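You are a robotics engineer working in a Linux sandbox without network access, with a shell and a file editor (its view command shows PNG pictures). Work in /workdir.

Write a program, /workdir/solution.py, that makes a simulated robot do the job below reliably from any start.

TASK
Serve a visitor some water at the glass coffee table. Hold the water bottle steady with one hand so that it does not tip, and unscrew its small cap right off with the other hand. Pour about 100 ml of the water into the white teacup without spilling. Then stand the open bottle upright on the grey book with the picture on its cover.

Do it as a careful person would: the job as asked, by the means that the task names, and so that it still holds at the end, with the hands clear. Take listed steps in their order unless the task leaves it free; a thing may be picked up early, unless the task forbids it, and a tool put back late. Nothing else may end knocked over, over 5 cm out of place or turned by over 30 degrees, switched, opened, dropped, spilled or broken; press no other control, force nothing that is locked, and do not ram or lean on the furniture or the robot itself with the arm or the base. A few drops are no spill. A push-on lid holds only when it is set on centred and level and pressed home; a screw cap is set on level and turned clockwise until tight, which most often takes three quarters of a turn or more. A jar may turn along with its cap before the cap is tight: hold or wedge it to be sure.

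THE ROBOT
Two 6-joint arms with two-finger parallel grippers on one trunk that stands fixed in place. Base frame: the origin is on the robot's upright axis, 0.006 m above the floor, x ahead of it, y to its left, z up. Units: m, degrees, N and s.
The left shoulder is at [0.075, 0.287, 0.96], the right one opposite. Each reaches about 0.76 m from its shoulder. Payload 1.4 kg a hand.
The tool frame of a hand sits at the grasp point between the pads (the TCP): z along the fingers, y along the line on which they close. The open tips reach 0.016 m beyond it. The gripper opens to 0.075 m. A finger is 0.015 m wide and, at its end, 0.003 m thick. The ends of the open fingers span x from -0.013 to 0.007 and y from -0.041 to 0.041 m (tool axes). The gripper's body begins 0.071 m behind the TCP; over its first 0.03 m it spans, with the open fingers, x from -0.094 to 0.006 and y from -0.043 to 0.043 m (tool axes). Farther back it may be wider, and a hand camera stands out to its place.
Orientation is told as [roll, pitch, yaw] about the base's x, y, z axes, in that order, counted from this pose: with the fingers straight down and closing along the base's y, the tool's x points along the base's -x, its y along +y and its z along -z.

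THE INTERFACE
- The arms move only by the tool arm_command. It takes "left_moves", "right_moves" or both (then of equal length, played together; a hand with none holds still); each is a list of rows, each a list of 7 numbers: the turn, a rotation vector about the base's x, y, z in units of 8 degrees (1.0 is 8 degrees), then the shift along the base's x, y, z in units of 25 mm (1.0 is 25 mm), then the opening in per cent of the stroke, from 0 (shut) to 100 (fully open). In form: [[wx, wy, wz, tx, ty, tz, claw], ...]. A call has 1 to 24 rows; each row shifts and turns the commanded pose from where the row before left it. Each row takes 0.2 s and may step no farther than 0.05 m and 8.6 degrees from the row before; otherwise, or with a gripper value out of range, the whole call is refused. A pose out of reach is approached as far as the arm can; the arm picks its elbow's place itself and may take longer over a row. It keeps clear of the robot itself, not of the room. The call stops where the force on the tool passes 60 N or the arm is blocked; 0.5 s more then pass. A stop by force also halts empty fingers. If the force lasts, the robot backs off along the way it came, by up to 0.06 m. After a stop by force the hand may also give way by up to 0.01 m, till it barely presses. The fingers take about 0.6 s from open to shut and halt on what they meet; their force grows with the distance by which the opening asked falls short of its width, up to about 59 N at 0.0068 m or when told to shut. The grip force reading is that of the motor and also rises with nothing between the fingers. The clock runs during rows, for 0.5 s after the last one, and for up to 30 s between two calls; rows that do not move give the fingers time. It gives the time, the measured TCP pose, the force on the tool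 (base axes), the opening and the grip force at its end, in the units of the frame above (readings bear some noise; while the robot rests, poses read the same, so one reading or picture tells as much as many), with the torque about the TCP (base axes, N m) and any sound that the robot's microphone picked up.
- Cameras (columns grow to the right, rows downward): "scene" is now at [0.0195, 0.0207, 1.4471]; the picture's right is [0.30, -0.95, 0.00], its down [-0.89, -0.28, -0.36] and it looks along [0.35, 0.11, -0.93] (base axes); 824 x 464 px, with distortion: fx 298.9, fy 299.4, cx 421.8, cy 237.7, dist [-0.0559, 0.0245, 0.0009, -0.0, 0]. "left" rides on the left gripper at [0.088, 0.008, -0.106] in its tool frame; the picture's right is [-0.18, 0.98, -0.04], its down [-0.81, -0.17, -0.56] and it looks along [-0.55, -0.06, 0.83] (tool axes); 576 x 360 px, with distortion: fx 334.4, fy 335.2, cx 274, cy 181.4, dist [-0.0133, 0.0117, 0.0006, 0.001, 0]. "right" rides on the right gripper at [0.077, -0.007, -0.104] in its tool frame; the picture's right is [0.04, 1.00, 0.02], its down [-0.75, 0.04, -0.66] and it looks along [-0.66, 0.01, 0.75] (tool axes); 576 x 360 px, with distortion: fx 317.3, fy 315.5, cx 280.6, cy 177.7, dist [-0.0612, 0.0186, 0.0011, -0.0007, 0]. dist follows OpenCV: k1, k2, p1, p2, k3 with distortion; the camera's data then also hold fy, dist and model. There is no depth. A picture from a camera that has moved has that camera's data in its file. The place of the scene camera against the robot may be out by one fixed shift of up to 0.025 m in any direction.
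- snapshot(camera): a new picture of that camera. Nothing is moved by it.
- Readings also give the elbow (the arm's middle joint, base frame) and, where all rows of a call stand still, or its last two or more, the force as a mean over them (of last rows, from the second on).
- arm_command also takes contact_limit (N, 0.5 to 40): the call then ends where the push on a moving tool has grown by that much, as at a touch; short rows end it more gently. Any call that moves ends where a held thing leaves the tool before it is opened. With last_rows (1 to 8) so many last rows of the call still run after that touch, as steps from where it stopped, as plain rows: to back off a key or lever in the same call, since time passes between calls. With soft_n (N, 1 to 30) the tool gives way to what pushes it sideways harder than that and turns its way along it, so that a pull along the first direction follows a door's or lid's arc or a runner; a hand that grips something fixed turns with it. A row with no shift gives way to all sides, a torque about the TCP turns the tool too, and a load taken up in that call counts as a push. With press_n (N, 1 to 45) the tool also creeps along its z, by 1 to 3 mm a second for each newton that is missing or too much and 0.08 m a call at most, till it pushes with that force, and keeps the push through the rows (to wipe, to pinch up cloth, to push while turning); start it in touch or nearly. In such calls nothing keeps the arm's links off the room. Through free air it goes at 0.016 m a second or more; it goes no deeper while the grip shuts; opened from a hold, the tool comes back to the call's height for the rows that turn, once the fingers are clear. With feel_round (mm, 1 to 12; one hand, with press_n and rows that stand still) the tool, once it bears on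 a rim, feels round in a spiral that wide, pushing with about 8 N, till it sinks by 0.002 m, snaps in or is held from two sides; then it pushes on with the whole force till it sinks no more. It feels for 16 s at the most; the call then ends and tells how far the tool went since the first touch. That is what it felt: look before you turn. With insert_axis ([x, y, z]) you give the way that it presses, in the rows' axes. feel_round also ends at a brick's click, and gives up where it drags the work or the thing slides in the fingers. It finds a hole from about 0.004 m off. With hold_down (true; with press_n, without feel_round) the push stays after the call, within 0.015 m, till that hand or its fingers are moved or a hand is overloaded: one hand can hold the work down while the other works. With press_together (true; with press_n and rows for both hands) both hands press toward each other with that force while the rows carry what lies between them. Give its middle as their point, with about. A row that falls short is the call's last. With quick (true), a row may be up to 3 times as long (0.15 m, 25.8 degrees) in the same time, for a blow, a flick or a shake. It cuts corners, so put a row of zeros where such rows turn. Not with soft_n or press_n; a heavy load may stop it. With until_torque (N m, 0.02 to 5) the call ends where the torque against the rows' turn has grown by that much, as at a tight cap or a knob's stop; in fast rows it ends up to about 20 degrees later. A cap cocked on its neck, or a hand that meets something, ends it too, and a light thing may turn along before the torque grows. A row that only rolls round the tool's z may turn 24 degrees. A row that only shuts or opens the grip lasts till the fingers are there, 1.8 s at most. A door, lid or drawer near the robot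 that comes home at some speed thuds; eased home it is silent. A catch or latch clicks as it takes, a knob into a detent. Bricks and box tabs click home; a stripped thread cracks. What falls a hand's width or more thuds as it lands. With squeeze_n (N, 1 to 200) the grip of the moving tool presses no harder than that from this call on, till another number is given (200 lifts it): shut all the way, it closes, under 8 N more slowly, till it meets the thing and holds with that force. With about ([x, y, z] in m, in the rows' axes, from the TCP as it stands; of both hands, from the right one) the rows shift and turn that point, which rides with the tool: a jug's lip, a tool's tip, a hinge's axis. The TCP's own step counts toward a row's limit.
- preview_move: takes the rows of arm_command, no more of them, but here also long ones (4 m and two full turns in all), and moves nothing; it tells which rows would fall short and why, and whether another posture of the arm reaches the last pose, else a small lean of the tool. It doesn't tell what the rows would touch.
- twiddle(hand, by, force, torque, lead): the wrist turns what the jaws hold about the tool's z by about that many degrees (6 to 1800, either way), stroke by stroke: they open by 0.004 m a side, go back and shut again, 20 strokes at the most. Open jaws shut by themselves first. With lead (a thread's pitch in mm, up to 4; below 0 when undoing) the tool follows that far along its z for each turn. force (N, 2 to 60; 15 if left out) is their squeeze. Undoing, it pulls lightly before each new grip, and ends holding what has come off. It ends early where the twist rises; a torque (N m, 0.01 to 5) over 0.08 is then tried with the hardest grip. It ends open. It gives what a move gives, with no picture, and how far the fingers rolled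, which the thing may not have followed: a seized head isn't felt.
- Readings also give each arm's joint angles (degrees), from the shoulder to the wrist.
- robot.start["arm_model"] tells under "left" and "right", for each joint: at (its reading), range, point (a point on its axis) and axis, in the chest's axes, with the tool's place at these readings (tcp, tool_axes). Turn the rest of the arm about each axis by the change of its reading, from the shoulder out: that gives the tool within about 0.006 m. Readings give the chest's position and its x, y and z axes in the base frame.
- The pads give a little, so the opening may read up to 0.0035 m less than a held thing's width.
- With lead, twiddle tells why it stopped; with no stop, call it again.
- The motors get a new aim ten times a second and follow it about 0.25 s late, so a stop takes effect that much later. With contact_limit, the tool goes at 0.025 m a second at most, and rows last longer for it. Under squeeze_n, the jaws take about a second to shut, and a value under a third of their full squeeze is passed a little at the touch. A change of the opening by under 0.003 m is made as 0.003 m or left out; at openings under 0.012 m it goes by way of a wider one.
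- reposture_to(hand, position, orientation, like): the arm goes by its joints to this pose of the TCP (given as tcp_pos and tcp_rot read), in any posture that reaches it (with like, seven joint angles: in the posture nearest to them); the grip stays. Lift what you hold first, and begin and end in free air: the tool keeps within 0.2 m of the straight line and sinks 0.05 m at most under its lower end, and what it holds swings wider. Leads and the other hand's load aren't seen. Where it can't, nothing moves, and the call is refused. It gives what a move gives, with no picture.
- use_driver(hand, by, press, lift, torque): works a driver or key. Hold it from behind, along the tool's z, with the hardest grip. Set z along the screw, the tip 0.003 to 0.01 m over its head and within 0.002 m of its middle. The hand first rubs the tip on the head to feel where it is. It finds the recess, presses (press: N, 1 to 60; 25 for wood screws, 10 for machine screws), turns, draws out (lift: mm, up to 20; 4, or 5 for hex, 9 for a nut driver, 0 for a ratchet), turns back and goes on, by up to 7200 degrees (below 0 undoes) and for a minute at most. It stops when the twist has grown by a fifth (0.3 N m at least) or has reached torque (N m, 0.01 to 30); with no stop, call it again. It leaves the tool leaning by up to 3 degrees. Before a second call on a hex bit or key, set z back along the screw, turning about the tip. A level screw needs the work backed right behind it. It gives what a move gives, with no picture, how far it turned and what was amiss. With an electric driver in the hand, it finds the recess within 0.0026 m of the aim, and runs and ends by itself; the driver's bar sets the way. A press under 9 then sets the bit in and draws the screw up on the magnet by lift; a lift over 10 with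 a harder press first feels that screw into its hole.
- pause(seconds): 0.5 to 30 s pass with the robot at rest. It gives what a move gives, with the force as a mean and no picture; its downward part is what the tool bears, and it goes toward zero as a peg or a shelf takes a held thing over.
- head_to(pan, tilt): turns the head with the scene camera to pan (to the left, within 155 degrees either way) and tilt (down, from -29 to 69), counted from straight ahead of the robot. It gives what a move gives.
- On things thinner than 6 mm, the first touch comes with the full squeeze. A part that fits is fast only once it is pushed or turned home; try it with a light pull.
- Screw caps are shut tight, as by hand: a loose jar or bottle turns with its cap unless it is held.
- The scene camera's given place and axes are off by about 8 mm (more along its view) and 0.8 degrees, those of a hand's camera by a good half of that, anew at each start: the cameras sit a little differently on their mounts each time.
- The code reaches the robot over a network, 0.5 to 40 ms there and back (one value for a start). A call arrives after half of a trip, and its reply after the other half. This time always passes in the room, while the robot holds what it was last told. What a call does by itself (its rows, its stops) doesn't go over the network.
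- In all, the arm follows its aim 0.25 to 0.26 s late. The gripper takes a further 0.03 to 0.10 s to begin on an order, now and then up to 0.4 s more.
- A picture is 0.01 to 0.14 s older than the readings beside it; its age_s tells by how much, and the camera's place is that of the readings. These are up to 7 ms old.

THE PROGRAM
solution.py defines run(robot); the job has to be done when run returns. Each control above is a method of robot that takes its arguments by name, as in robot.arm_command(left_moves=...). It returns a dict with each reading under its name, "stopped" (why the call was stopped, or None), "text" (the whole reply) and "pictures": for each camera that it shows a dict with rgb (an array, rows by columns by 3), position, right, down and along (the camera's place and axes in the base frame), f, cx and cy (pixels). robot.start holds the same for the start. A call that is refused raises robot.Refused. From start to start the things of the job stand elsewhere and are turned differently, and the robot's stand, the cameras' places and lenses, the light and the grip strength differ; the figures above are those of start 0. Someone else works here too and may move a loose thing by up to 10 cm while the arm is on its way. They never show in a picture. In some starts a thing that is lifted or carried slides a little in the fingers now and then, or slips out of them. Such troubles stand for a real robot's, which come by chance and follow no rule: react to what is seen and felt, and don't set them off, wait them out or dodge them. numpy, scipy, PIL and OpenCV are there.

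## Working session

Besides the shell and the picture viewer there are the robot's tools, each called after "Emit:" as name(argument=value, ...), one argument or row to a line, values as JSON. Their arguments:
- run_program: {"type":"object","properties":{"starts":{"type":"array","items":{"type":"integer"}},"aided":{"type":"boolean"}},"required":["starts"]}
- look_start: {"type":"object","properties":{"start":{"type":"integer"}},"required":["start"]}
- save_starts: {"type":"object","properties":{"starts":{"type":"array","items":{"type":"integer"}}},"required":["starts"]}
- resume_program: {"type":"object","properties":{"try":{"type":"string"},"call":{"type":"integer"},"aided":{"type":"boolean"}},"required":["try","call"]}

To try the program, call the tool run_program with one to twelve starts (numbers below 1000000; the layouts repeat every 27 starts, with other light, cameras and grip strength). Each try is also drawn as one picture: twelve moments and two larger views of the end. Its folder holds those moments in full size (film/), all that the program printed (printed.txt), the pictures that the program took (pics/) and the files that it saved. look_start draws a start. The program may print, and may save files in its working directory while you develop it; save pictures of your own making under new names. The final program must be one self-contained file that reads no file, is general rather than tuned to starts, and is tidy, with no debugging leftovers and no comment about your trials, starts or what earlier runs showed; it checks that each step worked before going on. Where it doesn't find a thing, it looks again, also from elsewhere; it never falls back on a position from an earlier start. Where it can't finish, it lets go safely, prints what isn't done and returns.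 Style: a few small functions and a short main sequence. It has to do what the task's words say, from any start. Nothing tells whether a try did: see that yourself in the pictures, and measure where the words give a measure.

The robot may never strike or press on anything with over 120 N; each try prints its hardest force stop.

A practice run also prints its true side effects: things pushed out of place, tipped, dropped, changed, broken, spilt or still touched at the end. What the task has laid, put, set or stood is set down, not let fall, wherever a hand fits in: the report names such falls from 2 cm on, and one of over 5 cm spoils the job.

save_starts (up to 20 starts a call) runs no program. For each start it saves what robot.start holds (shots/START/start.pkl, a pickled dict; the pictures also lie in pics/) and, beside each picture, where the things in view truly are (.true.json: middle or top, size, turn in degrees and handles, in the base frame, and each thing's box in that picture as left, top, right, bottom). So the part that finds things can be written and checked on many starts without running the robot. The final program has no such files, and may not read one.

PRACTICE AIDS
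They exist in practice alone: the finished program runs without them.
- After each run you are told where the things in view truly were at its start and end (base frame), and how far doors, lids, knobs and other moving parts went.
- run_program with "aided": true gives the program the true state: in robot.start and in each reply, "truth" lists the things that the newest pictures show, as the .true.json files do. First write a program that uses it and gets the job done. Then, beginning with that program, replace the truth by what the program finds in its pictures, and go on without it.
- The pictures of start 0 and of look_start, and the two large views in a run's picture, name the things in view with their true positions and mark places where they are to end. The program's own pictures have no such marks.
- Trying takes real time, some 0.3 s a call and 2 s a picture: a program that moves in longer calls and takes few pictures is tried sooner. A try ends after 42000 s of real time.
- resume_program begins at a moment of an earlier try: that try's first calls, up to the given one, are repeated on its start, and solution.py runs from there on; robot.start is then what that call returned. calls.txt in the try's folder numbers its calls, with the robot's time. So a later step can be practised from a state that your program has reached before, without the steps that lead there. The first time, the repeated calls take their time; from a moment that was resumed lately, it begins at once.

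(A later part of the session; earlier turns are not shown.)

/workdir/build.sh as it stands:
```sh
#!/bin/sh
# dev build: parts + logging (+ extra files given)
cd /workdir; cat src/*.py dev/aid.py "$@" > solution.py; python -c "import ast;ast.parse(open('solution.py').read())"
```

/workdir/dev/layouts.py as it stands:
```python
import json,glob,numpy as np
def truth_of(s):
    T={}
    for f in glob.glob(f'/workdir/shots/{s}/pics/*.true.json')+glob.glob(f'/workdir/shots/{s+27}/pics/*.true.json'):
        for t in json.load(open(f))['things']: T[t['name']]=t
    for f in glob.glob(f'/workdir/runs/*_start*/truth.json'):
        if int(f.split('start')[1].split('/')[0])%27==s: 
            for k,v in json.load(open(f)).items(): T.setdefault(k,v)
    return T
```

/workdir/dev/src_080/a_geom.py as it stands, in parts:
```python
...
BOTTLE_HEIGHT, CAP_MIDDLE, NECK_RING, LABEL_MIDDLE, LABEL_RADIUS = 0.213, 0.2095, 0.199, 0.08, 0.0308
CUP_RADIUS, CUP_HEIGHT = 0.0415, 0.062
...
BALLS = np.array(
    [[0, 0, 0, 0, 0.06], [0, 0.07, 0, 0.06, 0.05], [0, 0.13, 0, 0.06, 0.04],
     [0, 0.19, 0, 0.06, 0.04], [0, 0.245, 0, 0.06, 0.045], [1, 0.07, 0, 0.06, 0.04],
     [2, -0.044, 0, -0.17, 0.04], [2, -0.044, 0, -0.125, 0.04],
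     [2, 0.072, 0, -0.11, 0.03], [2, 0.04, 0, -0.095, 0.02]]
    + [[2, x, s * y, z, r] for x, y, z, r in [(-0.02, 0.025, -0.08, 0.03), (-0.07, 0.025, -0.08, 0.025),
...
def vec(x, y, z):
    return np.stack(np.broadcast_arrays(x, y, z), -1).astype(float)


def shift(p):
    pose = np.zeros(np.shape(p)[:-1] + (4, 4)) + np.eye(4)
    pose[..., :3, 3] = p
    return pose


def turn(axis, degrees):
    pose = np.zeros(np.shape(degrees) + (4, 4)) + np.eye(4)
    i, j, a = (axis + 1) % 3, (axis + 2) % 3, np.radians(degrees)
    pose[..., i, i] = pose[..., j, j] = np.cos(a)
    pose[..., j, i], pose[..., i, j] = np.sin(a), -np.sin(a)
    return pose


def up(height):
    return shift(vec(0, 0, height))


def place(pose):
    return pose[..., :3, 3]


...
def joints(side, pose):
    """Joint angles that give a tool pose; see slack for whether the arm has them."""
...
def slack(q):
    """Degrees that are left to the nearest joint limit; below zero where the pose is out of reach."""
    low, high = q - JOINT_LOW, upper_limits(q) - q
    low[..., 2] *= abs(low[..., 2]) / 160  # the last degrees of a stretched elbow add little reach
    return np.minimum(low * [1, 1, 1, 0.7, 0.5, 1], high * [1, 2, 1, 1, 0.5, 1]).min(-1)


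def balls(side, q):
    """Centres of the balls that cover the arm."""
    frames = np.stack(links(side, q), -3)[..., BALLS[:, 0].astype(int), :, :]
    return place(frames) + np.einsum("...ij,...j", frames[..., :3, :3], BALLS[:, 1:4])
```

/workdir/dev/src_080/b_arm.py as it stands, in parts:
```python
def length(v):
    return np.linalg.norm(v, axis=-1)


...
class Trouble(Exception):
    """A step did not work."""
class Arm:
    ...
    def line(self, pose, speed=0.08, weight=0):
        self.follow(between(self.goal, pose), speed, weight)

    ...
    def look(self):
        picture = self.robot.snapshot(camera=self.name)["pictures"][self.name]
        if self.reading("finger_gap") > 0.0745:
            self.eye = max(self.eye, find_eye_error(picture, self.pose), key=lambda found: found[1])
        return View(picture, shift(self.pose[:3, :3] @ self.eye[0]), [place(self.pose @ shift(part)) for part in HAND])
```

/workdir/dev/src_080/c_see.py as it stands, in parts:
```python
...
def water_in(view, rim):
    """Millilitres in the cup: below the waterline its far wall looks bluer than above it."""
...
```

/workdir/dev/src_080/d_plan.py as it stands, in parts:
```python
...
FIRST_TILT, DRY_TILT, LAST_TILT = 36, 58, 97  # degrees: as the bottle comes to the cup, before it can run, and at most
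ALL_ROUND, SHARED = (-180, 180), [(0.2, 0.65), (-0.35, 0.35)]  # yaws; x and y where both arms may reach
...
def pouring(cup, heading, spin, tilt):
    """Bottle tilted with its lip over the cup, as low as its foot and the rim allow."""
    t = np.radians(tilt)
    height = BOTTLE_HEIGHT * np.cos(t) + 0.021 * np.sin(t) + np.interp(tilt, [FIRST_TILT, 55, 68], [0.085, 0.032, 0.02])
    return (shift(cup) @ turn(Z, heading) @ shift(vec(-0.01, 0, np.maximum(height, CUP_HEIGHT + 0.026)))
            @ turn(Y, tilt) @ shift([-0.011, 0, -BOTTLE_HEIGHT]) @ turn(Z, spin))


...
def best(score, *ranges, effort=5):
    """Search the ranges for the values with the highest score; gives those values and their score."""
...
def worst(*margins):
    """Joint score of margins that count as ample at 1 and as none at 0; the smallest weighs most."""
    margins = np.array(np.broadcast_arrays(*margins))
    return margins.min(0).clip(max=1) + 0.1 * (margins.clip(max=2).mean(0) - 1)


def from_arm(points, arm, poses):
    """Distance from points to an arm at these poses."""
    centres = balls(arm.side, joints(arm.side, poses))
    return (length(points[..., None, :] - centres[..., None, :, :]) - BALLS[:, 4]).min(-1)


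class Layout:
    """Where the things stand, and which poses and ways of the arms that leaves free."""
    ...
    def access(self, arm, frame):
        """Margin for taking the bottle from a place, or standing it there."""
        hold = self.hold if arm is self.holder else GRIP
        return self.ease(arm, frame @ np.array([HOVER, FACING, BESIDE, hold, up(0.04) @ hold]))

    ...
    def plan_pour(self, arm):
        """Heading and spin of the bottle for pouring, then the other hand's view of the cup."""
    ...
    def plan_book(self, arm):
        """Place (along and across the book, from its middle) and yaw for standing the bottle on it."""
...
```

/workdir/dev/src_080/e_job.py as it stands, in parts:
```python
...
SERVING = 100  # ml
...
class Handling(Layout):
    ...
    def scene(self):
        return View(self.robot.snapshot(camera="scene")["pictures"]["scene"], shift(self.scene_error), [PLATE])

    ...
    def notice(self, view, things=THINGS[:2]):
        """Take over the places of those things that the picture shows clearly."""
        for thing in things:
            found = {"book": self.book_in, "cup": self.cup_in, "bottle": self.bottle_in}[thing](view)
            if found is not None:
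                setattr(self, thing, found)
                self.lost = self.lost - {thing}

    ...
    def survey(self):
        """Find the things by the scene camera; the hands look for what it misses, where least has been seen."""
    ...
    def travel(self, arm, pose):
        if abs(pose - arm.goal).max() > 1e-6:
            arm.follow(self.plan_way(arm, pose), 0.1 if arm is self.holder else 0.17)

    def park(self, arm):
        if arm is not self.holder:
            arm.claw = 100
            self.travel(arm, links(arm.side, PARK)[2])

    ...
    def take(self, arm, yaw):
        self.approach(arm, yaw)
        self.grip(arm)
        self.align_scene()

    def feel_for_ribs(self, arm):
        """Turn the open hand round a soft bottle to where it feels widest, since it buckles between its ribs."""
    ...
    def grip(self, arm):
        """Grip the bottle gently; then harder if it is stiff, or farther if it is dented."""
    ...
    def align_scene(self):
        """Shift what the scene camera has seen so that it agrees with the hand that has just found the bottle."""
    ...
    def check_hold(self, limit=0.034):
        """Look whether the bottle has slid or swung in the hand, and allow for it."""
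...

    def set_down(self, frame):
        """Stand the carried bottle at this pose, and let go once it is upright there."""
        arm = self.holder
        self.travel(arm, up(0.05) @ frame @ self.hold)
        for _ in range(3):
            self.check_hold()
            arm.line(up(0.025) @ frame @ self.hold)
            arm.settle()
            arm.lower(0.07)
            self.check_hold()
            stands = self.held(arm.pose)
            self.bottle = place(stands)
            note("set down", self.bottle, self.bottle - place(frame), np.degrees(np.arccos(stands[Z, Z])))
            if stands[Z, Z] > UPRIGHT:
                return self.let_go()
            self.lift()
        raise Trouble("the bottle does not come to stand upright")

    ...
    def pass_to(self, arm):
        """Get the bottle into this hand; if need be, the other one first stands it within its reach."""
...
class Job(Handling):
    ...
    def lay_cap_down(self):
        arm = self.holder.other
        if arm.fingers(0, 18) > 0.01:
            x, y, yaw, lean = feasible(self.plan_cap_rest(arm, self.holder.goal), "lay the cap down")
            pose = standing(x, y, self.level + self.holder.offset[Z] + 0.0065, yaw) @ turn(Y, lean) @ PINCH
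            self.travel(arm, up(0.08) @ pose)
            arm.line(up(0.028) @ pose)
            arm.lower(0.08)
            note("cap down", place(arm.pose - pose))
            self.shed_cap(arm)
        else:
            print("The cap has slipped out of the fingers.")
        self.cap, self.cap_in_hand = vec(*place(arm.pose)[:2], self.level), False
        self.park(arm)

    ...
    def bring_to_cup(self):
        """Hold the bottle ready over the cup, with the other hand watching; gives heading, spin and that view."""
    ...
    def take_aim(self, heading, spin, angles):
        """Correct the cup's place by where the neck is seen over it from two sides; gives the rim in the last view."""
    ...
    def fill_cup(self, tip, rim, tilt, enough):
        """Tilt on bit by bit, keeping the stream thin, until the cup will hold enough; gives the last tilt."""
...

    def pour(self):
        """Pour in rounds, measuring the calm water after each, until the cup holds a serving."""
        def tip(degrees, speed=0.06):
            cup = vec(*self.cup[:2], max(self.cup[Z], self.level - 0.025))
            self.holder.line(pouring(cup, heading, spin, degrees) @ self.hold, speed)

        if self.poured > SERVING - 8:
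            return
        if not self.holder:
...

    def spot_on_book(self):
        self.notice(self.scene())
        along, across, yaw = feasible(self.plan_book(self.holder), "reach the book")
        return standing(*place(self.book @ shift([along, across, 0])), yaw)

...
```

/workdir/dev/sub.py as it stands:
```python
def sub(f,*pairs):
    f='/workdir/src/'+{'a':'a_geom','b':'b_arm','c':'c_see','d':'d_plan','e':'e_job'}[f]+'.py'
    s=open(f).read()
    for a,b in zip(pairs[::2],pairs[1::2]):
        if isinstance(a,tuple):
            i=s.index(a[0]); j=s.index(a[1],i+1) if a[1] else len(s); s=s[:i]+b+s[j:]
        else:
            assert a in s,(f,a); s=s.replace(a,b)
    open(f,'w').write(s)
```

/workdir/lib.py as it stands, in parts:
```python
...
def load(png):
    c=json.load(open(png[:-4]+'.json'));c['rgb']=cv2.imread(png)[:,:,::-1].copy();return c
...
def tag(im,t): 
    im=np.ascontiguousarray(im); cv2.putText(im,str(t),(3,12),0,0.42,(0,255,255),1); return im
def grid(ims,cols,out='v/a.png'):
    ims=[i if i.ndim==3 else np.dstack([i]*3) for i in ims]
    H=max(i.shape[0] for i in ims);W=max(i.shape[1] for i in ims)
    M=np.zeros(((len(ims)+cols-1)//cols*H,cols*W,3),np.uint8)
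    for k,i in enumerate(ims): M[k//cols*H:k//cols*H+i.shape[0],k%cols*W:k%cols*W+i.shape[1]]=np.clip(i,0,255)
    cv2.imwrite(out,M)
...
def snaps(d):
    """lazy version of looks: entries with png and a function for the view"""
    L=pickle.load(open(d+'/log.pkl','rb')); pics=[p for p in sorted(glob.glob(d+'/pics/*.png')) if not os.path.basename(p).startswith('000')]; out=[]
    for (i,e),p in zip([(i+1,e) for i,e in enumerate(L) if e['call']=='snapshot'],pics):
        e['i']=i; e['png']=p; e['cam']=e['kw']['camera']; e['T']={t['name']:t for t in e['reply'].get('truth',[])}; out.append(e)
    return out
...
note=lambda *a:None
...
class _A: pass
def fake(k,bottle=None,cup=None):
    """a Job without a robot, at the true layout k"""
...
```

Emit:
run_program(
  starts=[192,193,194,199,200,201],
)

```text
start 192: the program ran to its end; ended at 459 s after 495 calls; force stops 0; side effects: none; picture: runs/080_start192/film.png
truly, at the start (base frame, m): water bottle middle [0.595, 0.195, 0.524], turned -115.0 degrees; teacup middle [0.483, 0.408, 0.449], turned 130.0 degrees; grey design book middle [0.612, -0.087, 0.468], turned 30.0 degrees; lid middle [0.595, 0.195, 0.628], turned -115.0 degrees
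truly, at the end (base frame, m): water bottle middle [0.626, -0.084, 0.586], turned -37.0 degrees; teacup middle [0.483, 0.408, 0.449], turned 130.0 degrees; grey design book middle [0.612, -0.087, 0.468], turned 30.0 degrees
truly, parts that move: grey design book cover turns from 0 (shut) to 175 (open) degrees: -0 at the start, -0 to -0 on the way, -0 at the end; black photo book cover turns from 0 (shut) to 175 (open) degrees: -0 at the start, -0 to -0 on the way, -0 at the end
The cup holds about 101 ml. All done.

start 193: the program ran to its end; ended at 403 s after 436 calls; force stops 0; side effects: none; picture: runs/080_start193/film.png
truly, at the start (base frame, m): water bottle middle [0.589, 0.15, 0.51], turned -160.0 degrees; teacup middle [0.369, 0.141, 0.435], turned 52.0 degrees; grey design book middle [0.5, -0.33, 0.455], turned -161.0 degrees; lid middle [0.589, 0.15, 0.614], turned -160.0 degrees; grey design book cover middle [0.5, -0.331, 0.466], turned to -0.0 degrees (shut 0.0, open 175.0); black photo book cover middle [0.514, -0.324, 0.442], turned to -0.0 degrees (shut 0.0, open 175.0)
truly, at the end (base frame, m): water bottle middle [0.505, -0.317, 0.574], turned 95.0 degrees; teacup middle [0.445, 0.127, 0.435], turned 44.0 degrees; grey design book middle [0.5, -0.33, 0.455], turned -161.0 degrees
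truly, parts that move: grey design book cover turns from 0 (shut) to 175 (open) degrees: -0 at the start, -0 to -0 on the way, -0 at the end; black photo book cover turns from 0 (shut) to 175 (open) degrees: -0 at the start, -0 to -0 on the way, -0 at the end
The cup holds about 105 ml. All done.

start 194: the program ran to its end; ended at 443 s after 464 calls; force stops 0; side effects: none; picture: runs/080_start194/film.png
truly, at the start (base frame, m): water bottle middle [0.456, -0.027, 0.516], turned 121.0 degrees; teacup middle [0.385, 0.266, 0.44], turned -25.0 degrees; grey design book middle [0.37, -0.315, 0.46], turned 84.0 degrees; lid middle [0.456, -0.027, 0.619], turned 121.0 degrees; grey design book cover middle [0.368, -0.315, 0.47], turned to -0.0 degrees (shut 0.0, open 175.0); black photo book cover middle [0.377, -0.306, 0.447], turned to -0.0 degrees (shut 0.0, open 175.0); black photo book middle [0.379, -0.306, 0.429], turned 85.0 degrees; glass coffee table middle [0.38, -0.132, 0.208], turned -96.0 degrees
truly, at the end (base frame, m): water bottle middle [0.406, -0.325, 0.578], turned 139.0 degrees; teacup middle [0.385, 0.266, 0.44], turned -25.0 degrees; grey design book middle [0.37, -0.315, 0.46], turned 84.0 degrees
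truly, parts that move: grey design book cover turns from 0 (shut) to 175 (open) degrees: -0 at the start, -0 to -0 on the way, -0 at the end; black photo book cover turns from 0 (shut) to 175 (open) degrees: -0 at the start, -0 to -0 on the way, -0 at the end
Trouble while standing the bottle on the book: the bottle has slipped in the hand
The cup holds about 95 ml. All done.

start 199: the program ran to its end; ended at 454 s after 494 calls; force stops 0; side effects: none; picture: runs/080_start199/film.png
truly, at the start (base frame, m): water bottle middle [0.523, 0.134, 0.518], turned 12.0 degrees; teacup middle [0.388, 0.196, 0.443], turned 32.0 degrees; grey design book middle [0.474, -0.328, 0.464], turned -81.0 degrees; lid middle [0.523, 0.134, 0.622], turned 12.0 degrees; grey design book cover middle [0.476, -0.328, 0.475], turned to -0.0 degrees (shut 0.0, open 175.0); glass coffee table middle [0.456, -0.114, 0.21], turned -87.0 degrees; black photo book cover middle [0.472, -0.314, 0.451], turned to -0.0 degrees (shut 0.0, open 175.0); black photo book middle [0.474, -0.313, 0.432], turned 104.0 degrees
truly, at the end (base frame, m): water bottle middle [0.47, -0.337, 0.583], turned -16.0 degrees; teacup middle [0.388, 0.196, 0.443], turned 32.0 degrees; grey design book middle [0.474, -0.328, 0.464], turned -81.0 degrees
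truly, parts that move: grey design book cover turns from 0 (shut) to 175 (open) degrees: -0 at the start, -0 to -0 on the way, -0 at the end; black photo book cover turns from 0 (shut) to 175 (open) degrees: -0 at the start, -0 to -0 on the way, -0 at the end
The cup holds about 96 ml. All done.

start 200: the program ran to its end; ended at 521 s after 524 calls; force stops 0; side effects: none; picture: runs/080_start200/film.png
truly, at the start (base frame, m): water bottle middle [0.504, 0.102, 0.51], turned 70.0 degrees; teacup middle [0.448, 0.375, 0.435], turned 60.0 degrees; grey design book middle [0.545, -0.194, 0.456], turned 75.0 degrees; lid middle [0.504, 0.102, 0.614], turned 70.0 degrees
truly, at the end (base frame, m): water bottle middle [0.553, -0.2, 0.575], turned -53.0 degrees; teacup middle [0.448, 0.375, 0.435], turned 60.0 degrees; grey design book middle [0.545, -0.194, 0.456], turned 75.0 degrees
truly, parts that move: grey design book cover turns from 0 (shut) to 175 (open) degrees: -0 at the start, -0 to -0 on the way, -0 at the end; black photo book cover turns from 0 (shut) to 175 (open) degrees: -0 at the start, -0 to -0 on the way, -0 at the end
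The cup holds about 97 ml. All done.

start 201: the program ran to its end; ended at 525 s after 522 calls; force stops 0; side effects: none; picture: runs/080_start201/film.png
truly, at the start (base frame, m): water bottle middle [0.551, 0.058, 0.522], turned -132.0 degrees; teacup middle [0.531, 0.326, 0.447], turned -125.0 degrees; grey design book middle [0.565, -0.228, 0.467], turned -145.0 degrees; lid middle [0.551, 0.058, 0.626], turned -132.0 degrees; grey design book cover middle [0.566, -0.229, 0.477], turned to -0.0 degrees (shut 0.0, open 175.0); black photo book cover middle [0.572, -0.21, 0.453], turned to -0.0 degrees (shut 0.0, open 175.0); black photo book middle [0.573, -0.211, 0.435], turned 44.0 degrees
truly, at the end (base frame, m): water bottle middle [0.568, -0.235, 0.585], turned -147.0 degrees; teacup middle [0.531, 0.326, 0.447], turned -125.0 degrees; grey design book middle [0.565, -0.228, 0.467], turned -145.0 degrees
truly, parts that move: grey design book cover turns from 0 (shut) to 175 (open) degrees: -0 at the start, -0 to -0 on the way, -0 at the end; black photo book cover turns from 0 (shut) to 175 (open) degrees: -0 at the start, -0 to -0 on the way, -0 at the end
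The cup holds about 95 ml. All done.
```

```bash
cd /workdir; grep 'rim fit\|held\|cup moved' runs/080_start193/notes.txt | head -14; cat > t60.py <<'P'
exec(open('lib.py').read())
d=sys.argv[1]; L=pickle.load(open(d+'/log.pkl','rb')); cup=np.array(eval(sys.argv[2]))
for i,e in enumerate(L[:int(sys.argv[3])]):
    if e['call']!='arm_command': continue
    a=e['arm']; s=1 if a=='left' else -1; rows=np.array(e['kw'][a+'_moves']); p=e['aim'].copy(); m=9
    for r in rows:
        p=p.copy(); p[:3,:3]=Rotation.from_rotvec(r[:3]*8,degrees=True).as_matrix()@p[:3,:3]; p[:3,3]+=r[3:6]*.025
        c=balls(s,joints(s,p)); g=np.hypot((length(c[:,:2]-cup[:2])-.055).clip(0),(c[:,2]-cup[2]-.031).clip(0))-BALLS[:,4]; m=min(m,g.min())
    if m<0.08: print(i+1,a,[x for x in e['stack'] if x not in('send','follow','line')][:2],round(m,3))
P
python t60.py runs/080_start193 '[0.369,0.141,0.435]' 230 | head -30; grep 'hold\|slipped\|TROU' runs/080_start194/notes.txt
```

```text
28 rim fit 0.89 [0.3607 0.1165 0.4851]
89 rim fit 0.86 [0.3702 0.127  0.4856]
105 held [0.4418 0.0303 0.4001] [-0.0007 -0.      0.0721] 0.0571 22.0
203 rim fit 0.86 [0.441  0.127  0.4572]
216 rim fit 0.78 [0.4473 0.112  0.471 ]
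219 cup moved [ 0.0065 -0.0062  0.    ]
224 rim fit 0.81 [0.4417 0.1221 0.4697]
231 rim fit 0.76 [0.4479 0.113  0.4727]
394 rim fit 0.75 [0.4338 0.1254 0.4711]
397 rim fit 0.88 [0.4341 0.1242 0.4715]
436 rim fit 0.9 [0.435  0.1245 0.4697]
94 right ['approach', 'take'] 0.077
97 right ['approach', 'take'] 0.064
100 right ['approach', 'take'] 0.035
102 right ['settle', 'approach'] 0.034
103 right ['fingers', 'grip'] 0.034
104 right ['fingers', 'grip'] 0.034
174 left ['travel', 'lay_cap_down'] 0.065
176 left ['lay_cap_down', 'open_bottle'] 0.053
178 left ['lower', 'lay_cap_down'] 0.053
180 left ['lower', 'lay_cap_down'] 0.053
182 left ['lower', 'lay_cap_down'] 0.052
184 left ['lower', 'lay_cap_down'] 0.05
186 left ['lower', 'lay_cap_down'] 0.049
188 left ['lower', 'lay_cap_down'] 0.047
190 left ['lower', 'lay_cap_down'] 0.046
192 left ['lower', 'lay_cap_down'] 0.044
194 left ['lower', 'lay_cap_down'] 0.047
195 left ['fingers', 'shed_cap'] 0.051
197 left ['shed_cap', 'lay_cap_down'] 0.054
205 right ['lift', 'bring_to_cup'] 0.033
207 right ['lift', 'bring_to_cup'] 0.048
151 hold 0.71 [3.9] [1.7]
156 hold 0.57 [3.6] [2.6]
295 hold 0.46 [1.9] [7.7]
295 slipped [-0.0055  0.0002  0.0708] 22.8416
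300 hold 0.44 [0.9] [0.9]
325 hold 0.46 [0.2] [1.9]
362 hold 0.73 [3.1] [25.]
362 slipped [ 0.006  -0.0014  0.0973] 18.2985
362 TROUBLE standing the bottle on the book the bottle has slipped in the hand
363 hold 0.73 [0.1] [0.4]
417 hold 0.84 [0.2] [0.5]
424 hold 0.7 [2.] [2.]
451 hold 0.65 [1.7] [5.8]
451 slipped [-0.0074  0.0002  0.067 ] 22.0423
```

```bash
cd /workdir && cat > t53.py <<'P'
exec(open('lib.py').read())
S=[e for e in snaps('runs/080_start193') if 85<e['i']<204]
S=S[:8]+S[-4:]
grid([tag(cv2.resize(cv2.imread(e['png']),(400,250)),f"{e['i']} {e['cam']}") for e in S],4)
P
python t53.py
```

```text
(no output)
```

View /workdir/v/a.png

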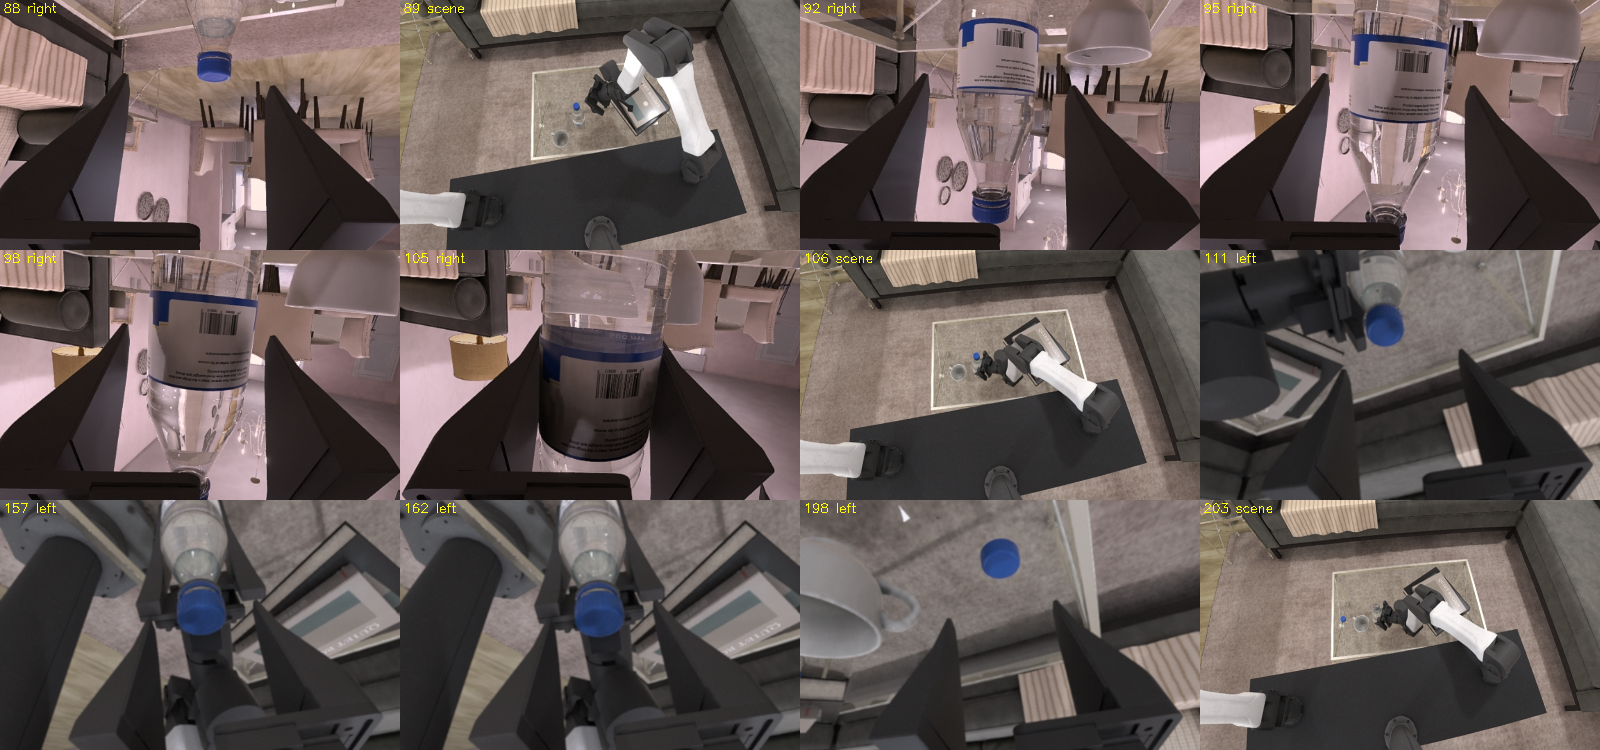

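```bash
cd /workdir && python - <<'P'
exec(open('dev/sub.py').read())
sub('e','''        self.grip(arm)
        self.align_scene()
''','''        self.grip(arm)
        self.align_scene()
        self.notice(self.scene())
''',
'''    def set_down(self, frame):
''','''    def check_spot(self, arm, pose):
        """Look whether the cup has come to stand where the hand is about to put something down."""
        self.notice(self.scene(), ["cup"])
        middle = self.cup + [0, 0, CUP_HEIGHT / 2]
        if min(*from_arm(middle[None], arm, pose), length((middle - place(pose))[:2]) - LABEL_RADIUS) < CUP_RADIUS:
            raise Trouble("the cup is in the way")

    def set_down(self, frame):
''',
'''        self.travel(arm, up(0.05) @ frame @ self.hold)
''','''        self.travel(arm, up(0.08) @ frame @ self.hold)
        self.check_spot(arm, frame @ self.hold)
''',
'''            self.travel(arm, up(0.08) @ pose)
''','''            self.travel(arm, up(0.08) @ pose)
            self.check_spot(arm, pose)
''',
('    def pour(self):','    def spot_on_book'),
'''    def pour_in_rounds(self, heading, spin, angles):
        """Pour, and measure the calm water, until the cup holds a serving."""
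        def tip(degrees, speed=0.06):
            cup = vec(*self.cup[:2], max(self.cup[Z], self.level - 0.025))
            self.holder.line(pouring(cup, heading, spin, degrees) @ self.hold, speed)

        try:
            tip(DRY_TILT)
            rim, tilt = self.take_aim(heading, spin, angles), DRY_TILT
            for extra in (-2, 3, 8, 13):  # running water may look higher than it is
                tilt = self.fill_cup(tip, rim, tilt, SERVING + extra) - 2
                tip(DRY_TILT, 0.1)
                self.robot.pause(seconds=3)
                self.poured = water_in(self.holder.other.look(), rim)
                note("calm", self.poured)
                if self.poured > SERVING - 8:
                    return
            raise Trouble("the cup does not fill")
        finally:
            tip(DRY_TILT, 0.1)
            tip(FIRST_TILT, 0.1)

    def pour(self):
        if self.poured > SERVING - 8:
            return
        if not self.holder:
            self.survey()
            self.pass_to(max(self.arms, key=lambda arm: self.plan_pour(arm)[1] + 0.3 * (self.plan_book(arm)[1] > 0.5)))
        self.notice(self.scene())
        self.pour_in_rounds(*self.bring_to_cup())
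        self.park(self.holder.other)
        self.check_hold()

''')
P
./final.sh; cat > t61.py <<'P'
exec(open('lib.py').read())
# slack at 8 cm over the logged set-down poses, and the cup check there
for d in sorted(glob.glob('runs/0[68][029]*')):
    if not os.path.exists(d+'/log.pkl'): continue
    L=pickle.load(open(d+'/log.pkl','rb')); o=[]; seen=set()
    for i,e in enumerate(L):
        s=[x for x in e['stack'] if x not in('send','follow')]
        if e['call']=='arm_command' and s[:2] in(['travel','set_down'],['travel','lay_cap_down']) and e['goal'].tobytes() not in seen:
            seen.add(e['goal'].tobytes()); a=_A(); a.side=1 if e['arm']=='left' else -1; cap=s[1][0]=='l'
            pose=up(-.08 if cap else -.05)@e['goal']; m=e['world']['cup']+[0,0,.031]
            o.append(f"{s[1][0]} {slack(joints(a.side,up(.05)@pose)):.0f}/{slack(joints(a.side,up(.08)@pose)):.0f} {min(*from_arm(m[None],a,pose),length((m-place(pose))[:2])-LABEL_RADIUS):.3f}")
    print(d[5:],' | '.join(o))
P
python t61.py
```

```text
unused []
undefined set()
1435 lines; over 120: []
[]
062_start135 l 27/21 0.306 | s 15/15 0.146 | s 11/11 0.488
062_start136 s 10/10 0.186 | l 33/27 0.632 | s 12/12 0.119 | s 15/15 0.487
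062_start137 l 38/38 0.286 | s 6/6 0.077 | s 11/11 0.570
062_start141 
062_start142 l 32/32 0.089 | s 22/22 0.411
062_start143 s 18/18 0.111 | l 38/38 0.230 | s 14/14 0.101 | s 19/19 0.539
062_start144 s 9/9 0.083 | l 33/27 0.079 | s 19/20 0.497
062_start149 s 15/15 0.078 | l 32/32 0.084 | s 16/16 0.443
062_start152 s 10/10 0.108 | l 19/24 0.595 | s 20/20 0.327
062_start157 s 18/18 0.102 | l 18/24 0.245 | s 11/11 0.407
062_start158 s 11/11 0.108 | l 38/38 0.234 | s 21/20 0.095 | s 15/16 0.429
062_start160 s 12/12 0.101 | l 38/33 0.155 | s 12/12 0.341
069_start11 s 17/17 0.290 | l 32/32 0.715 | s 13/13 0.149 | s 19/20 0.542
069_start114 s 17/16 0.346 | l 35/41 0.610 | s 20/21 0.343
069_start117 s 16/16 0.086 | l 32/26 0.082 | s 13/13 0.383
069_start137 l 42/36 0.332 | s 5/5 0.074
069_start141 l 37/38 0.603 | s 19/19 0.336
069_start3 l 38/38 0.665 | s 13/13 0.245 | s 21/22 0.470
080_start192 l 36/36 0.657 | s 12/12 0.239 | s 24/25 0.464
080_start193 l 23/29 0.114 | s 16/16 0.324
080_start194 l 39/37 0.268 | s 14/14 0.211 | s 11/11 0.455
080_start199 s 13/13 0.142 | l 22/18 0.276 | s 26/26 0.133 | s 15/15 0.492
080_start200 s 18/17 0.270 | l 34/34 0.707 | s 13/13 0.151 | s 14/15 0.530
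080_start201 s 15/15 0.218 | l 38/34 0.667 | s 17/17 0.232 | s 20/20 0.481
```

```bash
cd /workdir && cp -r src dev/src_081 && ./build.sh
```

```text
(no output)
```

Emit:
run_program(
  starts=[202,204,205,207,208,209],
)

```text
start 202: the program ran to its end; ended at 485 s after 464 calls; force stops 0; side effects: none; picture: runs/081_start202/film.png
truly, at the start (base frame, m): water bottle middle [0.421, 0.181, 0.515], turned 129.0 degrees; teacup middle [0.507, 0.339, 0.44], turned -35.0 degrees; grey design book middle [0.594, -0.131, 0.461], turned 90.0 degrees; lid middle [0.421, 0.181, 0.619], turned 129.0 degrees; grey design book cover middle [0.593, -0.131, 0.471], turned to -0.0 degrees (shut 0.0, open 175.0)
truly, at the end (base frame, m): water bottle middle [0.564, -0.09, 0.579], turned 167.0 degrees; teacup middle [0.507, 0.339, 0.44], turned -35.0 degrees; grey design book middle [0.594, -0.131, 0.461], turned 90.0 degrees
truly, parts that move: grey design book cover turns from 0 (shut) to 175 (open) degrees: -0 at the start, -0 to -0 on the way, -0 at the end; black photo book cover turns from 0 (shut) to 175 (open) degrees: -0 at the start, -0 to -0 on the way, -0 at the end
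The cup holds about 99 ml. All done.

start 204: the program ran to its end; ended at 449 s after 479 calls; force stops 0; side effects: none; picture: runs/081_start204/film.png
truly, at the start (base frame, m): water bottle middle [0.577, -0.043, 0.517], turned -126.0 degrees; teacup middle [0.525, 0.261, 0.442], turned 76.0 degrees; grey design book middle [0.694, -0.282, 0.465], turned -37.0 degrees; lid middle [0.577, -0.043, 0.621], turned -126.0 degrees
truly, at the end (base frame, m): water bottle middle [0.688, -0.284, 0.584], turned -151.0 degrees; teacup middle [0.525, 0.261, 0.442], turned 76.0 degrees; grey design book middle [0.694, -0.282, 0.465], turned -37.0 degrees
truly, parts that move: grey design book cover turns from 0 (shut) to 175 (open) degrees: -0 at the start, -0 to -0 on the way, -0 at the end; black photo book cover turns from 0 (shut) to 175 (open) degrees: -0 at the start, -0 to -0 on the way, -0 at the end
The cup holds about 99 ml. All done.

start 205: the program ran to its end; ended at 405 s after 406 calls; force stops 0; side effects: none; picture: runs/081_start205/film.png
truly, at the start (base frame, m): water bottle middle [0.488, -0.051, 0.51], turned 112.0 degrees; teacup middle [0.418, 0.175, 0.435], turned 170.0 degrees; grey design book middle [0.648, -0.377, 0.458], turned -33.0 degrees; lid middle [0.488, -0.051, 0.614], turned 112.0 degrees
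truly, at the end (base frame, m): water bottle middle [0.632, -0.377, 0.577], turned 87.0 degrees; teacup middle [0.418, 0.175, 0.435], turned 170.0 degrees; grey design book middle [0.648, -0.377, 0.458], turned -33.0 degrees
truly, parts that move: grey design book cover turns from 0 (shut) to 175 (open) degrees: -0 at the start, -0 to -0 on the way, -0 at the end; black photo book cover turns from 0 (shut) to 175 (open) degrees: -0 at the start, -0 to -0 on the way, -0 at the end
The cup holds about 97 ml. All done.

start 207: the program ran to its end; ended at 582 s after 574 calls; force stops 0; side effects: none; picture: runs/081_start207/film.png
truly, at the start (base frame, m): water bottle middle [0.517, -0.121, 0.518], turned -151.0 degrees; teacup middle [0.547, 0.101, 0.442], turned 23.0 degrees; grey design book middle [0.55, -0.404, 0.468], turned -23.0 degrees; lid middle [0.517, -0.121, 0.621], turned -151.0 degrees; grey design book cover middle [0.551, -0.402, 0.479], turned to -0.0 degrees (shut 0.0, open 175.0); black photo book cover middle [0.572, -0.409, 0.453], turned to -0.0 degrees (shut 0.0, open 175.0); black photo book middle [0.573, -0.407, 0.433], turned 158.0 degrees
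truly, at the end (base frame, m): water bottle middle [0.564, -0.417, 0.587], turned -110.0 degrees; teacup middle [0.547, 0.101, 0.442], turned 23.0 degrees; grey design book middle [0.55, -0.404, 0.468], turned -23.0 degrees
truly, parts that move: grey design book cover turns from 0 (shut) to 175 (open) degrees: -0 at the start, -0 to -0 on the way, -0 at the end; black photo book cover turns from 0 (shut) to 175 (open) degrees: -0 at the start, -0 to -0 on the way, -0 at the end
The cup holds about 96 ml. All done.

start 208: the program ran to its end; ended at 452 s after 492 calls; force stops 0; side effects: none; picture: runs/081_start208/film.png
truly, at the start (base frame, m): water bottle middle [0.417, -0.033, 0.517], turned 119.0 degrees; teacup middle [0.472, 0.219, 0.442], turned 67.0 degrees; grey design book middle [0.535, -0.252, 0.466], turned 134.0 degrees; lid middle [0.417, -0.033, 0.621], turned 119.0 degrees; grey design book cover middle [0.534, -0.254, 0.477], turned to -0.0 degrees (shut 0.0, open 175.0); black photo book cover middle [0.53, -0.247, 0.452], turned to -0.0 degrees (shut 0.0, open 175.0); black photo book middle [0.529, -0.248, 0.432], turned -58.0 degrees; glass coffee table middle [0.488, -0.102, 0.209], turned -83.0 degrees
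truly, at the end (base frame, m): water bottle middle [0.54, -0.256, 0.585], turned -158.0 degrees; teacup middle [0.472, 0.219, 0.442], turned 67.0 degrees; grey design book middle [0.535, -0.252, 0.466], turned 134.0 degrees
truly, parts that move: grey design book cover turns from 0 (shut) to 175 (open) degrees: -0 at the start, -0 to -0 on the way, -0 at the end; black photo book cover turns from 0 (shut) to 175 (open) degrees: -0 at the start, -0 to -0 on the way, -0 at the end
The cup holds about 95 ml. All done.

start 209: the program ran to its end; ended at 472 s after 506 calls; force stops 0; side effects: none; picture: runs/081_start209/film.png
truly, at the start (base frame, m): water bottle middle [0.502, 0.05, 0.512], turned -67.0 degrees; teacup middle [0.401, 0.187, 0.436], turned -126.0 degrees; grey design book middle [0.515, -0.276, 0.455], turned -152.0 degrees; lid middle [0.502, 0.05, 0.615], turned -67.0 degrees; grey design book cover middle [0.516, -0.278, 0.465], turned to -0.0 degrees (shut 0.0, open 175.0)
truly, at the end (base frame, m): water bottle middle [0.508, -0.279, 0.573], turned -158.0 degrees; teacup middle [0.401, 0.187, 0.436], turned -126.0 degrees; grey design book middle [0.515, -0.276, 0.455], turned -152.0 degrees
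truly, parts that move: grey design book cover turns from 0 (shut) to 175 (open) degrees: -0 at the start, -0 to -0 on the way, -0 at the end; black photo book cover turns from 0 (shut) to 175 (open) degrees: -0 at the start, -0 to -0 on the way, -0 at the end
The cup holds about 97 ml. All done.
```

```bash
cd /workdir; tail -22 runs/081_start202/notes.txt | grep -v 'rim fit' | cut -c1-120; for d in runs/08[01]*; do echo "$d: $(grep -h 'held\|slipped\|!!\|calm\|ribs' $d/notes.txt | sed 's/\[[^]]*\]//g' | tr -s ' ' | cut -d' ' -f2- | tr '\n' ';' | cut -c1-260) $(grep 'reach the book' $d/notes.txt | tail -1 | cut -d' ' -f6-)"; done; cat dev/x_dump.py
```

```text
411 tilt 80.1 98.8178
415 water 0.057 99
415 calm 99.1079
424 hold 0.73 [1.5] [3.4]
425 book 1.0355 [ 0.5817 -0.1411  0.4877]
425 plan reach the book 0.5784 [  0.0497   0.0252 -40.3677]
430 book 0.8006 [ 0.5757 -0.1531  0.4877]
430 plan reach the book 0.5498 [  0.0571   0.0218 -40.7457]
434 hold 0.72 [1.7] [3.]
451 hold 0.73 [1.5] [3.]
451 set down [ 0.5539 -0.1048  0.4956] [ 0.0059 -0.0062  0.0124] 1.6127
457 label fit 0.72 [2.9 1.9 2.8] [ 0.7 -3.4]
464 book 0.8632 [ 0.5817 -0.1411  0.4877]
464 open bottle 0.7542 [-0.012  0.008  0.   ]
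runs/080_start192: held 0.057 17.5;slipped 15.7336;calm 101.2737;held 0.057 18.1; 0.8788 [-0.     -0.     41.9599]
runs/080_start193: held 0.0571 22.0;calm 74.8418;calm 104.8727; 0.9304 [  0.0002  -0.     -48.504 ]
runs/080_start194: held 0.0614 23.4;calm 95.2618;slipped 22.8416;held 0.0614 23.9;slipped 18.2985;TROUBLE standing the bottle on the book the bottle has slipped in the hand;held 0.0614 22.9;slipped 22.0423; 0.7405 [ -0.0044  -0.0282 -62.7343]
runs/080_start199: held 0.0575 14.8;slipped 26.187;held 0.0578 18.4;slipped 26.459;calm 84.5085;calm 95.7033;slipped 31.7997;held 0.0573 17.8; 1.0088 [ 0.0001 -0.     47.3709]
runs/080_start200: held 0.0576 19.6;ribs 10.0 ;held 0.0573 17.1;calm 96.8043;ribs -10.0 ;held 0.0573 19.6; 0.8867 [ 0.     -0.     41.6185]
runs/080_start201: held 0.0561 15.3;ribs -10.0 ;held 0.0564 13.8;calm 94.8645;ribs 20.0 ;held 0.0561 15.3; 1.0079 [  0.       0.     -32.3372]
runs/081_start202: ribs -20.0 ;held 0.0567 17.7;ribs 0.0 ;held 0.0567 21.8;calm 99.1079; 0.5498 [  0.0571   0.0218 -40.7457]
runs/081_start204: held 0.0577 23.5;calm 99.1311;held 0.0595 21.4; 0.9461 [-0.0059 -0.0028  3.583 ]
runs/081_start205: held 0.057 16.6;calm 97.1474;held 0.0573 21.0; 0.9332 [  0.       0.     -10.4382]
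runs/081_start207: ribs 10.0 ;held 0.0568 18.7;ribs 10.0 ;held 0.0565 19.0;calm 96.301;ribs 0.0 ;held 0.057 10.8; 1.0052 [  0.0001  -0.     -38.8857]
runs/081_start208: held 0.0596 23.9;held 0.0598 23.9;calm 94.8979;held 0.0605 23.1; 0.8608 [-0.0001 -0.     55.1694]
runs/081_start209: held 0.0564 20.0;held 0.058 21.1;calm 96.5535;held 0.0569 20.9; 0.8606 [  0.0001   0.     -43.4143]
def _run(robot):
    job=Job(robot); t=[t for t in robot.snapshot(camera='scene')['truth'] if t['name']=='teacup'][0]
    CUP=np.array([t['centre'][0]-0.013*np.cos(np.radians(t['yaw'])),t['centre'][1]-0.013*np.sin(np.radians(t['yaw'])),t['foot_top_z'][0]]); job.table=shift([0.5,0,CUP[2]])
    def poses(yaw,pitch,roll,side):
        f=standing(*CUP,yaw); g=shift([0,0.040*side,0.047])@pointing(0,pitch)
        return np.concatenate([up(np.array([0.08,0]))@f@g, up(0.13)@f@g@turn(Z,roll*np.linspace(0,1,6))],-3)
    (a,s),arm,side=max(((best(lambda y,p,r: worst(slack(joints(arm.side,poses(y,p,r,side))).min(-1)/8,abs(r[:,0])/130,1.6-np.cos(np.radians(y[:,0]+90*side-t['yaw']))),ALL_ROUND,(27,28),rr),arm,side) for rr in [(100,150),(-150,-100)] for arm in job.arms for side in (1,-1)),key=lambda t:t[0][1]); print(a,s)
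    P=poses(*a,side); job.travel(arm,P[0]); arm.claw=70; arm.line(P[1]); arm.settle(); print(arm.fingers(0,50))
    for p in P[2:]: arm.line(p)
    robot.pause(seconds=6)
```

```bash
cd /workdir && cat > t62.py <<'P'
exec(open('lib.py').read())
def plan(self,arm,b,A,C):
    def parts(along, across, yaw):
        frame = shift(place(self.book @ shift(vec(along, across, 0)))) @ turn(Z, yaw)
        bare = Layout(); bare.table, bare.cup, bare.holder, bare.hold = self.book, self.cup, self.holder, self.hold
        return bare.access(arm, frame)+b, 1.1 - np.hypot(along / A, across / C)[:, 0]
    v,s=best(lambda *a:worst(*parts(*a)), (-0.07, 0.07), (-0.045, 0.045), ALL_ROUND)
    return f"{s:5.2f} acc{parts(*v[:,None,None])[0][0]-b:5.2f} off{length(v[:2])*100:3.0f}"
for k in range(27):
    j=fake(k); o=[[plan(j,a,*p) for p in[(0,.13,.085),(.15,.08,.06)]] for a in j.arms]; print(k,' | '.join(' -> '.join(x) for x in o if float(x[0].split()[0])>0.2))
P
python t62.py; ./build.sh dev/x_dump.py
```

```text
0  0.73 acc 0.75 off  3 ->  0.85 acc 0.71 off  2
1  0.51 acc 0.56 off  7 ->  0.33 acc 0.24 off  6 |  0.94 acc 0.94 off  0 ->  1.01 acc 0.94 off  0
2  0.48 acc 0.54 off  7 ->  0.34 acc 0.27 off  5
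3  0.56 acc 0.60 off  5 ->  0.46 acc 0.36 off  4 |  0.94 acc 0.94 off  0 ->  1.01 acc 0.94 off  0
4  0.94 acc 0.94 off  0 ->  1.01 acc 0.94 off  0
5  0.73 acc 0.75 off  3 ->  0.85 acc 0.71 off  1
6  0.93 acc 0.94 off  1 ->  0.97 acc 0.83 off  1 |  0.94 acc 0.94 off  0 ->  1.01 acc 0.94 off  0
7  0.94 acc 0.94 off  0 ->  1.01 acc 0.94 off  0
8  0.94 acc 0.94 off  0 ->  1.01 acc 0.94 off  0
9  0.94 acc 0.94 off  0 ->  1.01 acc 0.94 off  0
10  0.94 acc 0.94 off  0 ->  1.01 acc 0.94 off  0
11  0.37 acc 0.43 off  7 ->  0.20 acc 0.12 off  6 |  0.94 acc 0.94 off  0 ->  1.01 acc 0.94 off  0
12  0.94 acc 0.94 off  0 ->  1.01 acc 0.94 off  0
13  0.48 acc 0.53 off  6 ->  0.32 acc 0.24 off  5 |  0.94 acc 0.94 off  0 ->  1.01 acc 0.94 off  0
14  0.94 acc 0.94 off  0 ->  1.01 acc 0.94 off  0
15  0.92 acc 0.93 off  2 ->  0.90 acc 0.76 off  1
16  0.94 acc 0.94 off  0 ->  1.01 acc 0.94 off  0
17  0.81 acc 0.83 off  3 ->  0.90 acc 0.76 off  1 |  0.94 acc 0.94 off  0 ->  1.01 acc 0.94 off  0
18  0.94 acc 0.94 off  0 ->  1.01 acc 0.94 off  0
19  0.94 acc 0.94 off  0 ->  1.01 acc 0.94 off  0
20  0.94 acc 0.94 off  0 ->  1.01 acc 0.94 off  0
21  0.94 acc 0.94 off  0 ->  1.01 acc 0.94 off  0
22  0.94 acc 0.94 off  0 ->  1.01 acc 0.94 off  0
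23  0.94 acc 0.94 off  0 ->  1.01 acc 0.94 off  0
24  0.94 acc 0.94 off  0 ->  1.01 acc 0.94 off  0
25  0.94 acc 0.94 off  0 ->  1.01 acc 0.94 off  0
26  0.94 acc 0.94 off  0 ->  1.01 acc 0.94 off  0
```

Emit:
resume_program(
  try="081_start208",
  call=492,
  aided=true,
)

```text
start 208: the program ran to its end; ended at 494 s after 25 calls; force stops 0; side effects: teacup tipped; spilled 93 ml or g; teacup was pushed out of place; teacup is still touched; something was spilt; picture: runs/082_start208/film.png
truly, at the start (base frame, m): water bottle middle [0.417, -0.033, 0.517], turned 119.0 degrees; teacup middle [0.472, 0.219, 0.442], turned 67.0 degrees; grey design book middle [0.535, -0.252, 0.466], turned 134.0 degrees; lid middle [0.417, -0.033, 0.621], turned 119.0 degrees; grey design book cover middle [0.534, -0.254, 0.477], turned to -0.0 degrees (shut 0.0, open 175.0); black photo book cover middle [0.53, -0.247, 0.452], turned to -0.0 degrees (shut 0.0, open 175.0); black photo book middle [0.529, -0.248, 0.432], turned -58.0 degrees; glass coffee table middle [0.488, -0.102, 0.209], turned -83.0 degrees
truly, at the end (base frame, m): water bottle middle [0.54, -0.256, 0.585], turned -158.0 degrees; grey design book middle [0.535, -0.252, 0.466], turned 134.0 degrees; glass coffee table middle [0.488, -0.102, 0.209], turned -83.0 degrees; black photo book cover middle [0.53, -0.247, 0.452], turned to -0.0 degrees (shut 0.0, open 175.0); grey design book cover middle [0.534, -0.254, 0.477], turned to -0.0 degrees (shut 0.0, open 175.0)
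truly, parts that move: grey design book cover turns from 0 (shut) to 175 (open) degrees: -0 at the start, -0 to -0 on the way, -0 at the end; black photo book cover turns from 0 (shut) to 175 (open) degrees: -0 at the start, -0 to -0 on the way, -0 at the end
[ 30.4348  27.616  150.    ] 1.0717948717948718
0.0143
```

```bash
cd /workdir && diff -r src dev/src_081 && ./build.sh dev/x_dump.py
```

```text
(no output)
```

Emit:
resume_program(
  try="080_start193",
  call=436,
  aided=true,
)

```text
start 193: the program ran to its end; ended at 444 s after 29 calls; force stops 0; side effects: teacup tipped; spilled 109 ml or g; teacup was pushed out of place; teacup is still touched; something was spilt; picture: runs/083_start193/film.png
truly, at the start (base frame, m): water bottle middle [0.589, 0.15, 0.51], turned -160.0 degrees; teacup middle [0.369, 0.141, 0.435], turned 52.0 degrees; grey design book middle [0.5, -0.33, 0.455], turned -161.0 degrees; lid middle [0.589, 0.15, 0.614], turned -160.0 degrees; grey design book cover middle [0.5, -0.331, 0.466], turned to -0.0 degrees (shut 0.0, open 175.0); black photo book cover middle [0.514, -0.324, 0.442], turned to -0.0 degrees (shut 0.0, open 175.0)
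truly, at the end (base frame, m): water bottle middle [0.505, -0.317, 0.574], turned 95.0 degrees; teacup middle [0.349, 0.087, 0.577], turned 175.0 degrees; grey design book middle [0.5, -0.33, 0.455], turned -161.0 degrees; glass coffee table middle [0.53, -0.149, 0.202], turned -94.0 degrees
truly, parts that move: grey design book cover turns from 0 (shut) to 175 (open) degrees: -0 at the start, -0 to -0 on the way, -0 at the end; black photo book cover turns from 0 (shut) to 175 (open) degrees: -0 at the start, -0 to -0 on the way, -0 at the end
[ -73.6281   27.8314 -150.    ] 1.0717948717948718
0.0109
```

```bash
cd /workdir && ./final.sh && md5sum solution.py
```

```text
unused []
undefined set()
1435 lines; over 120: []
[]
8e9b27db3e3f5e002b22a35d648c8650  solution.py
```

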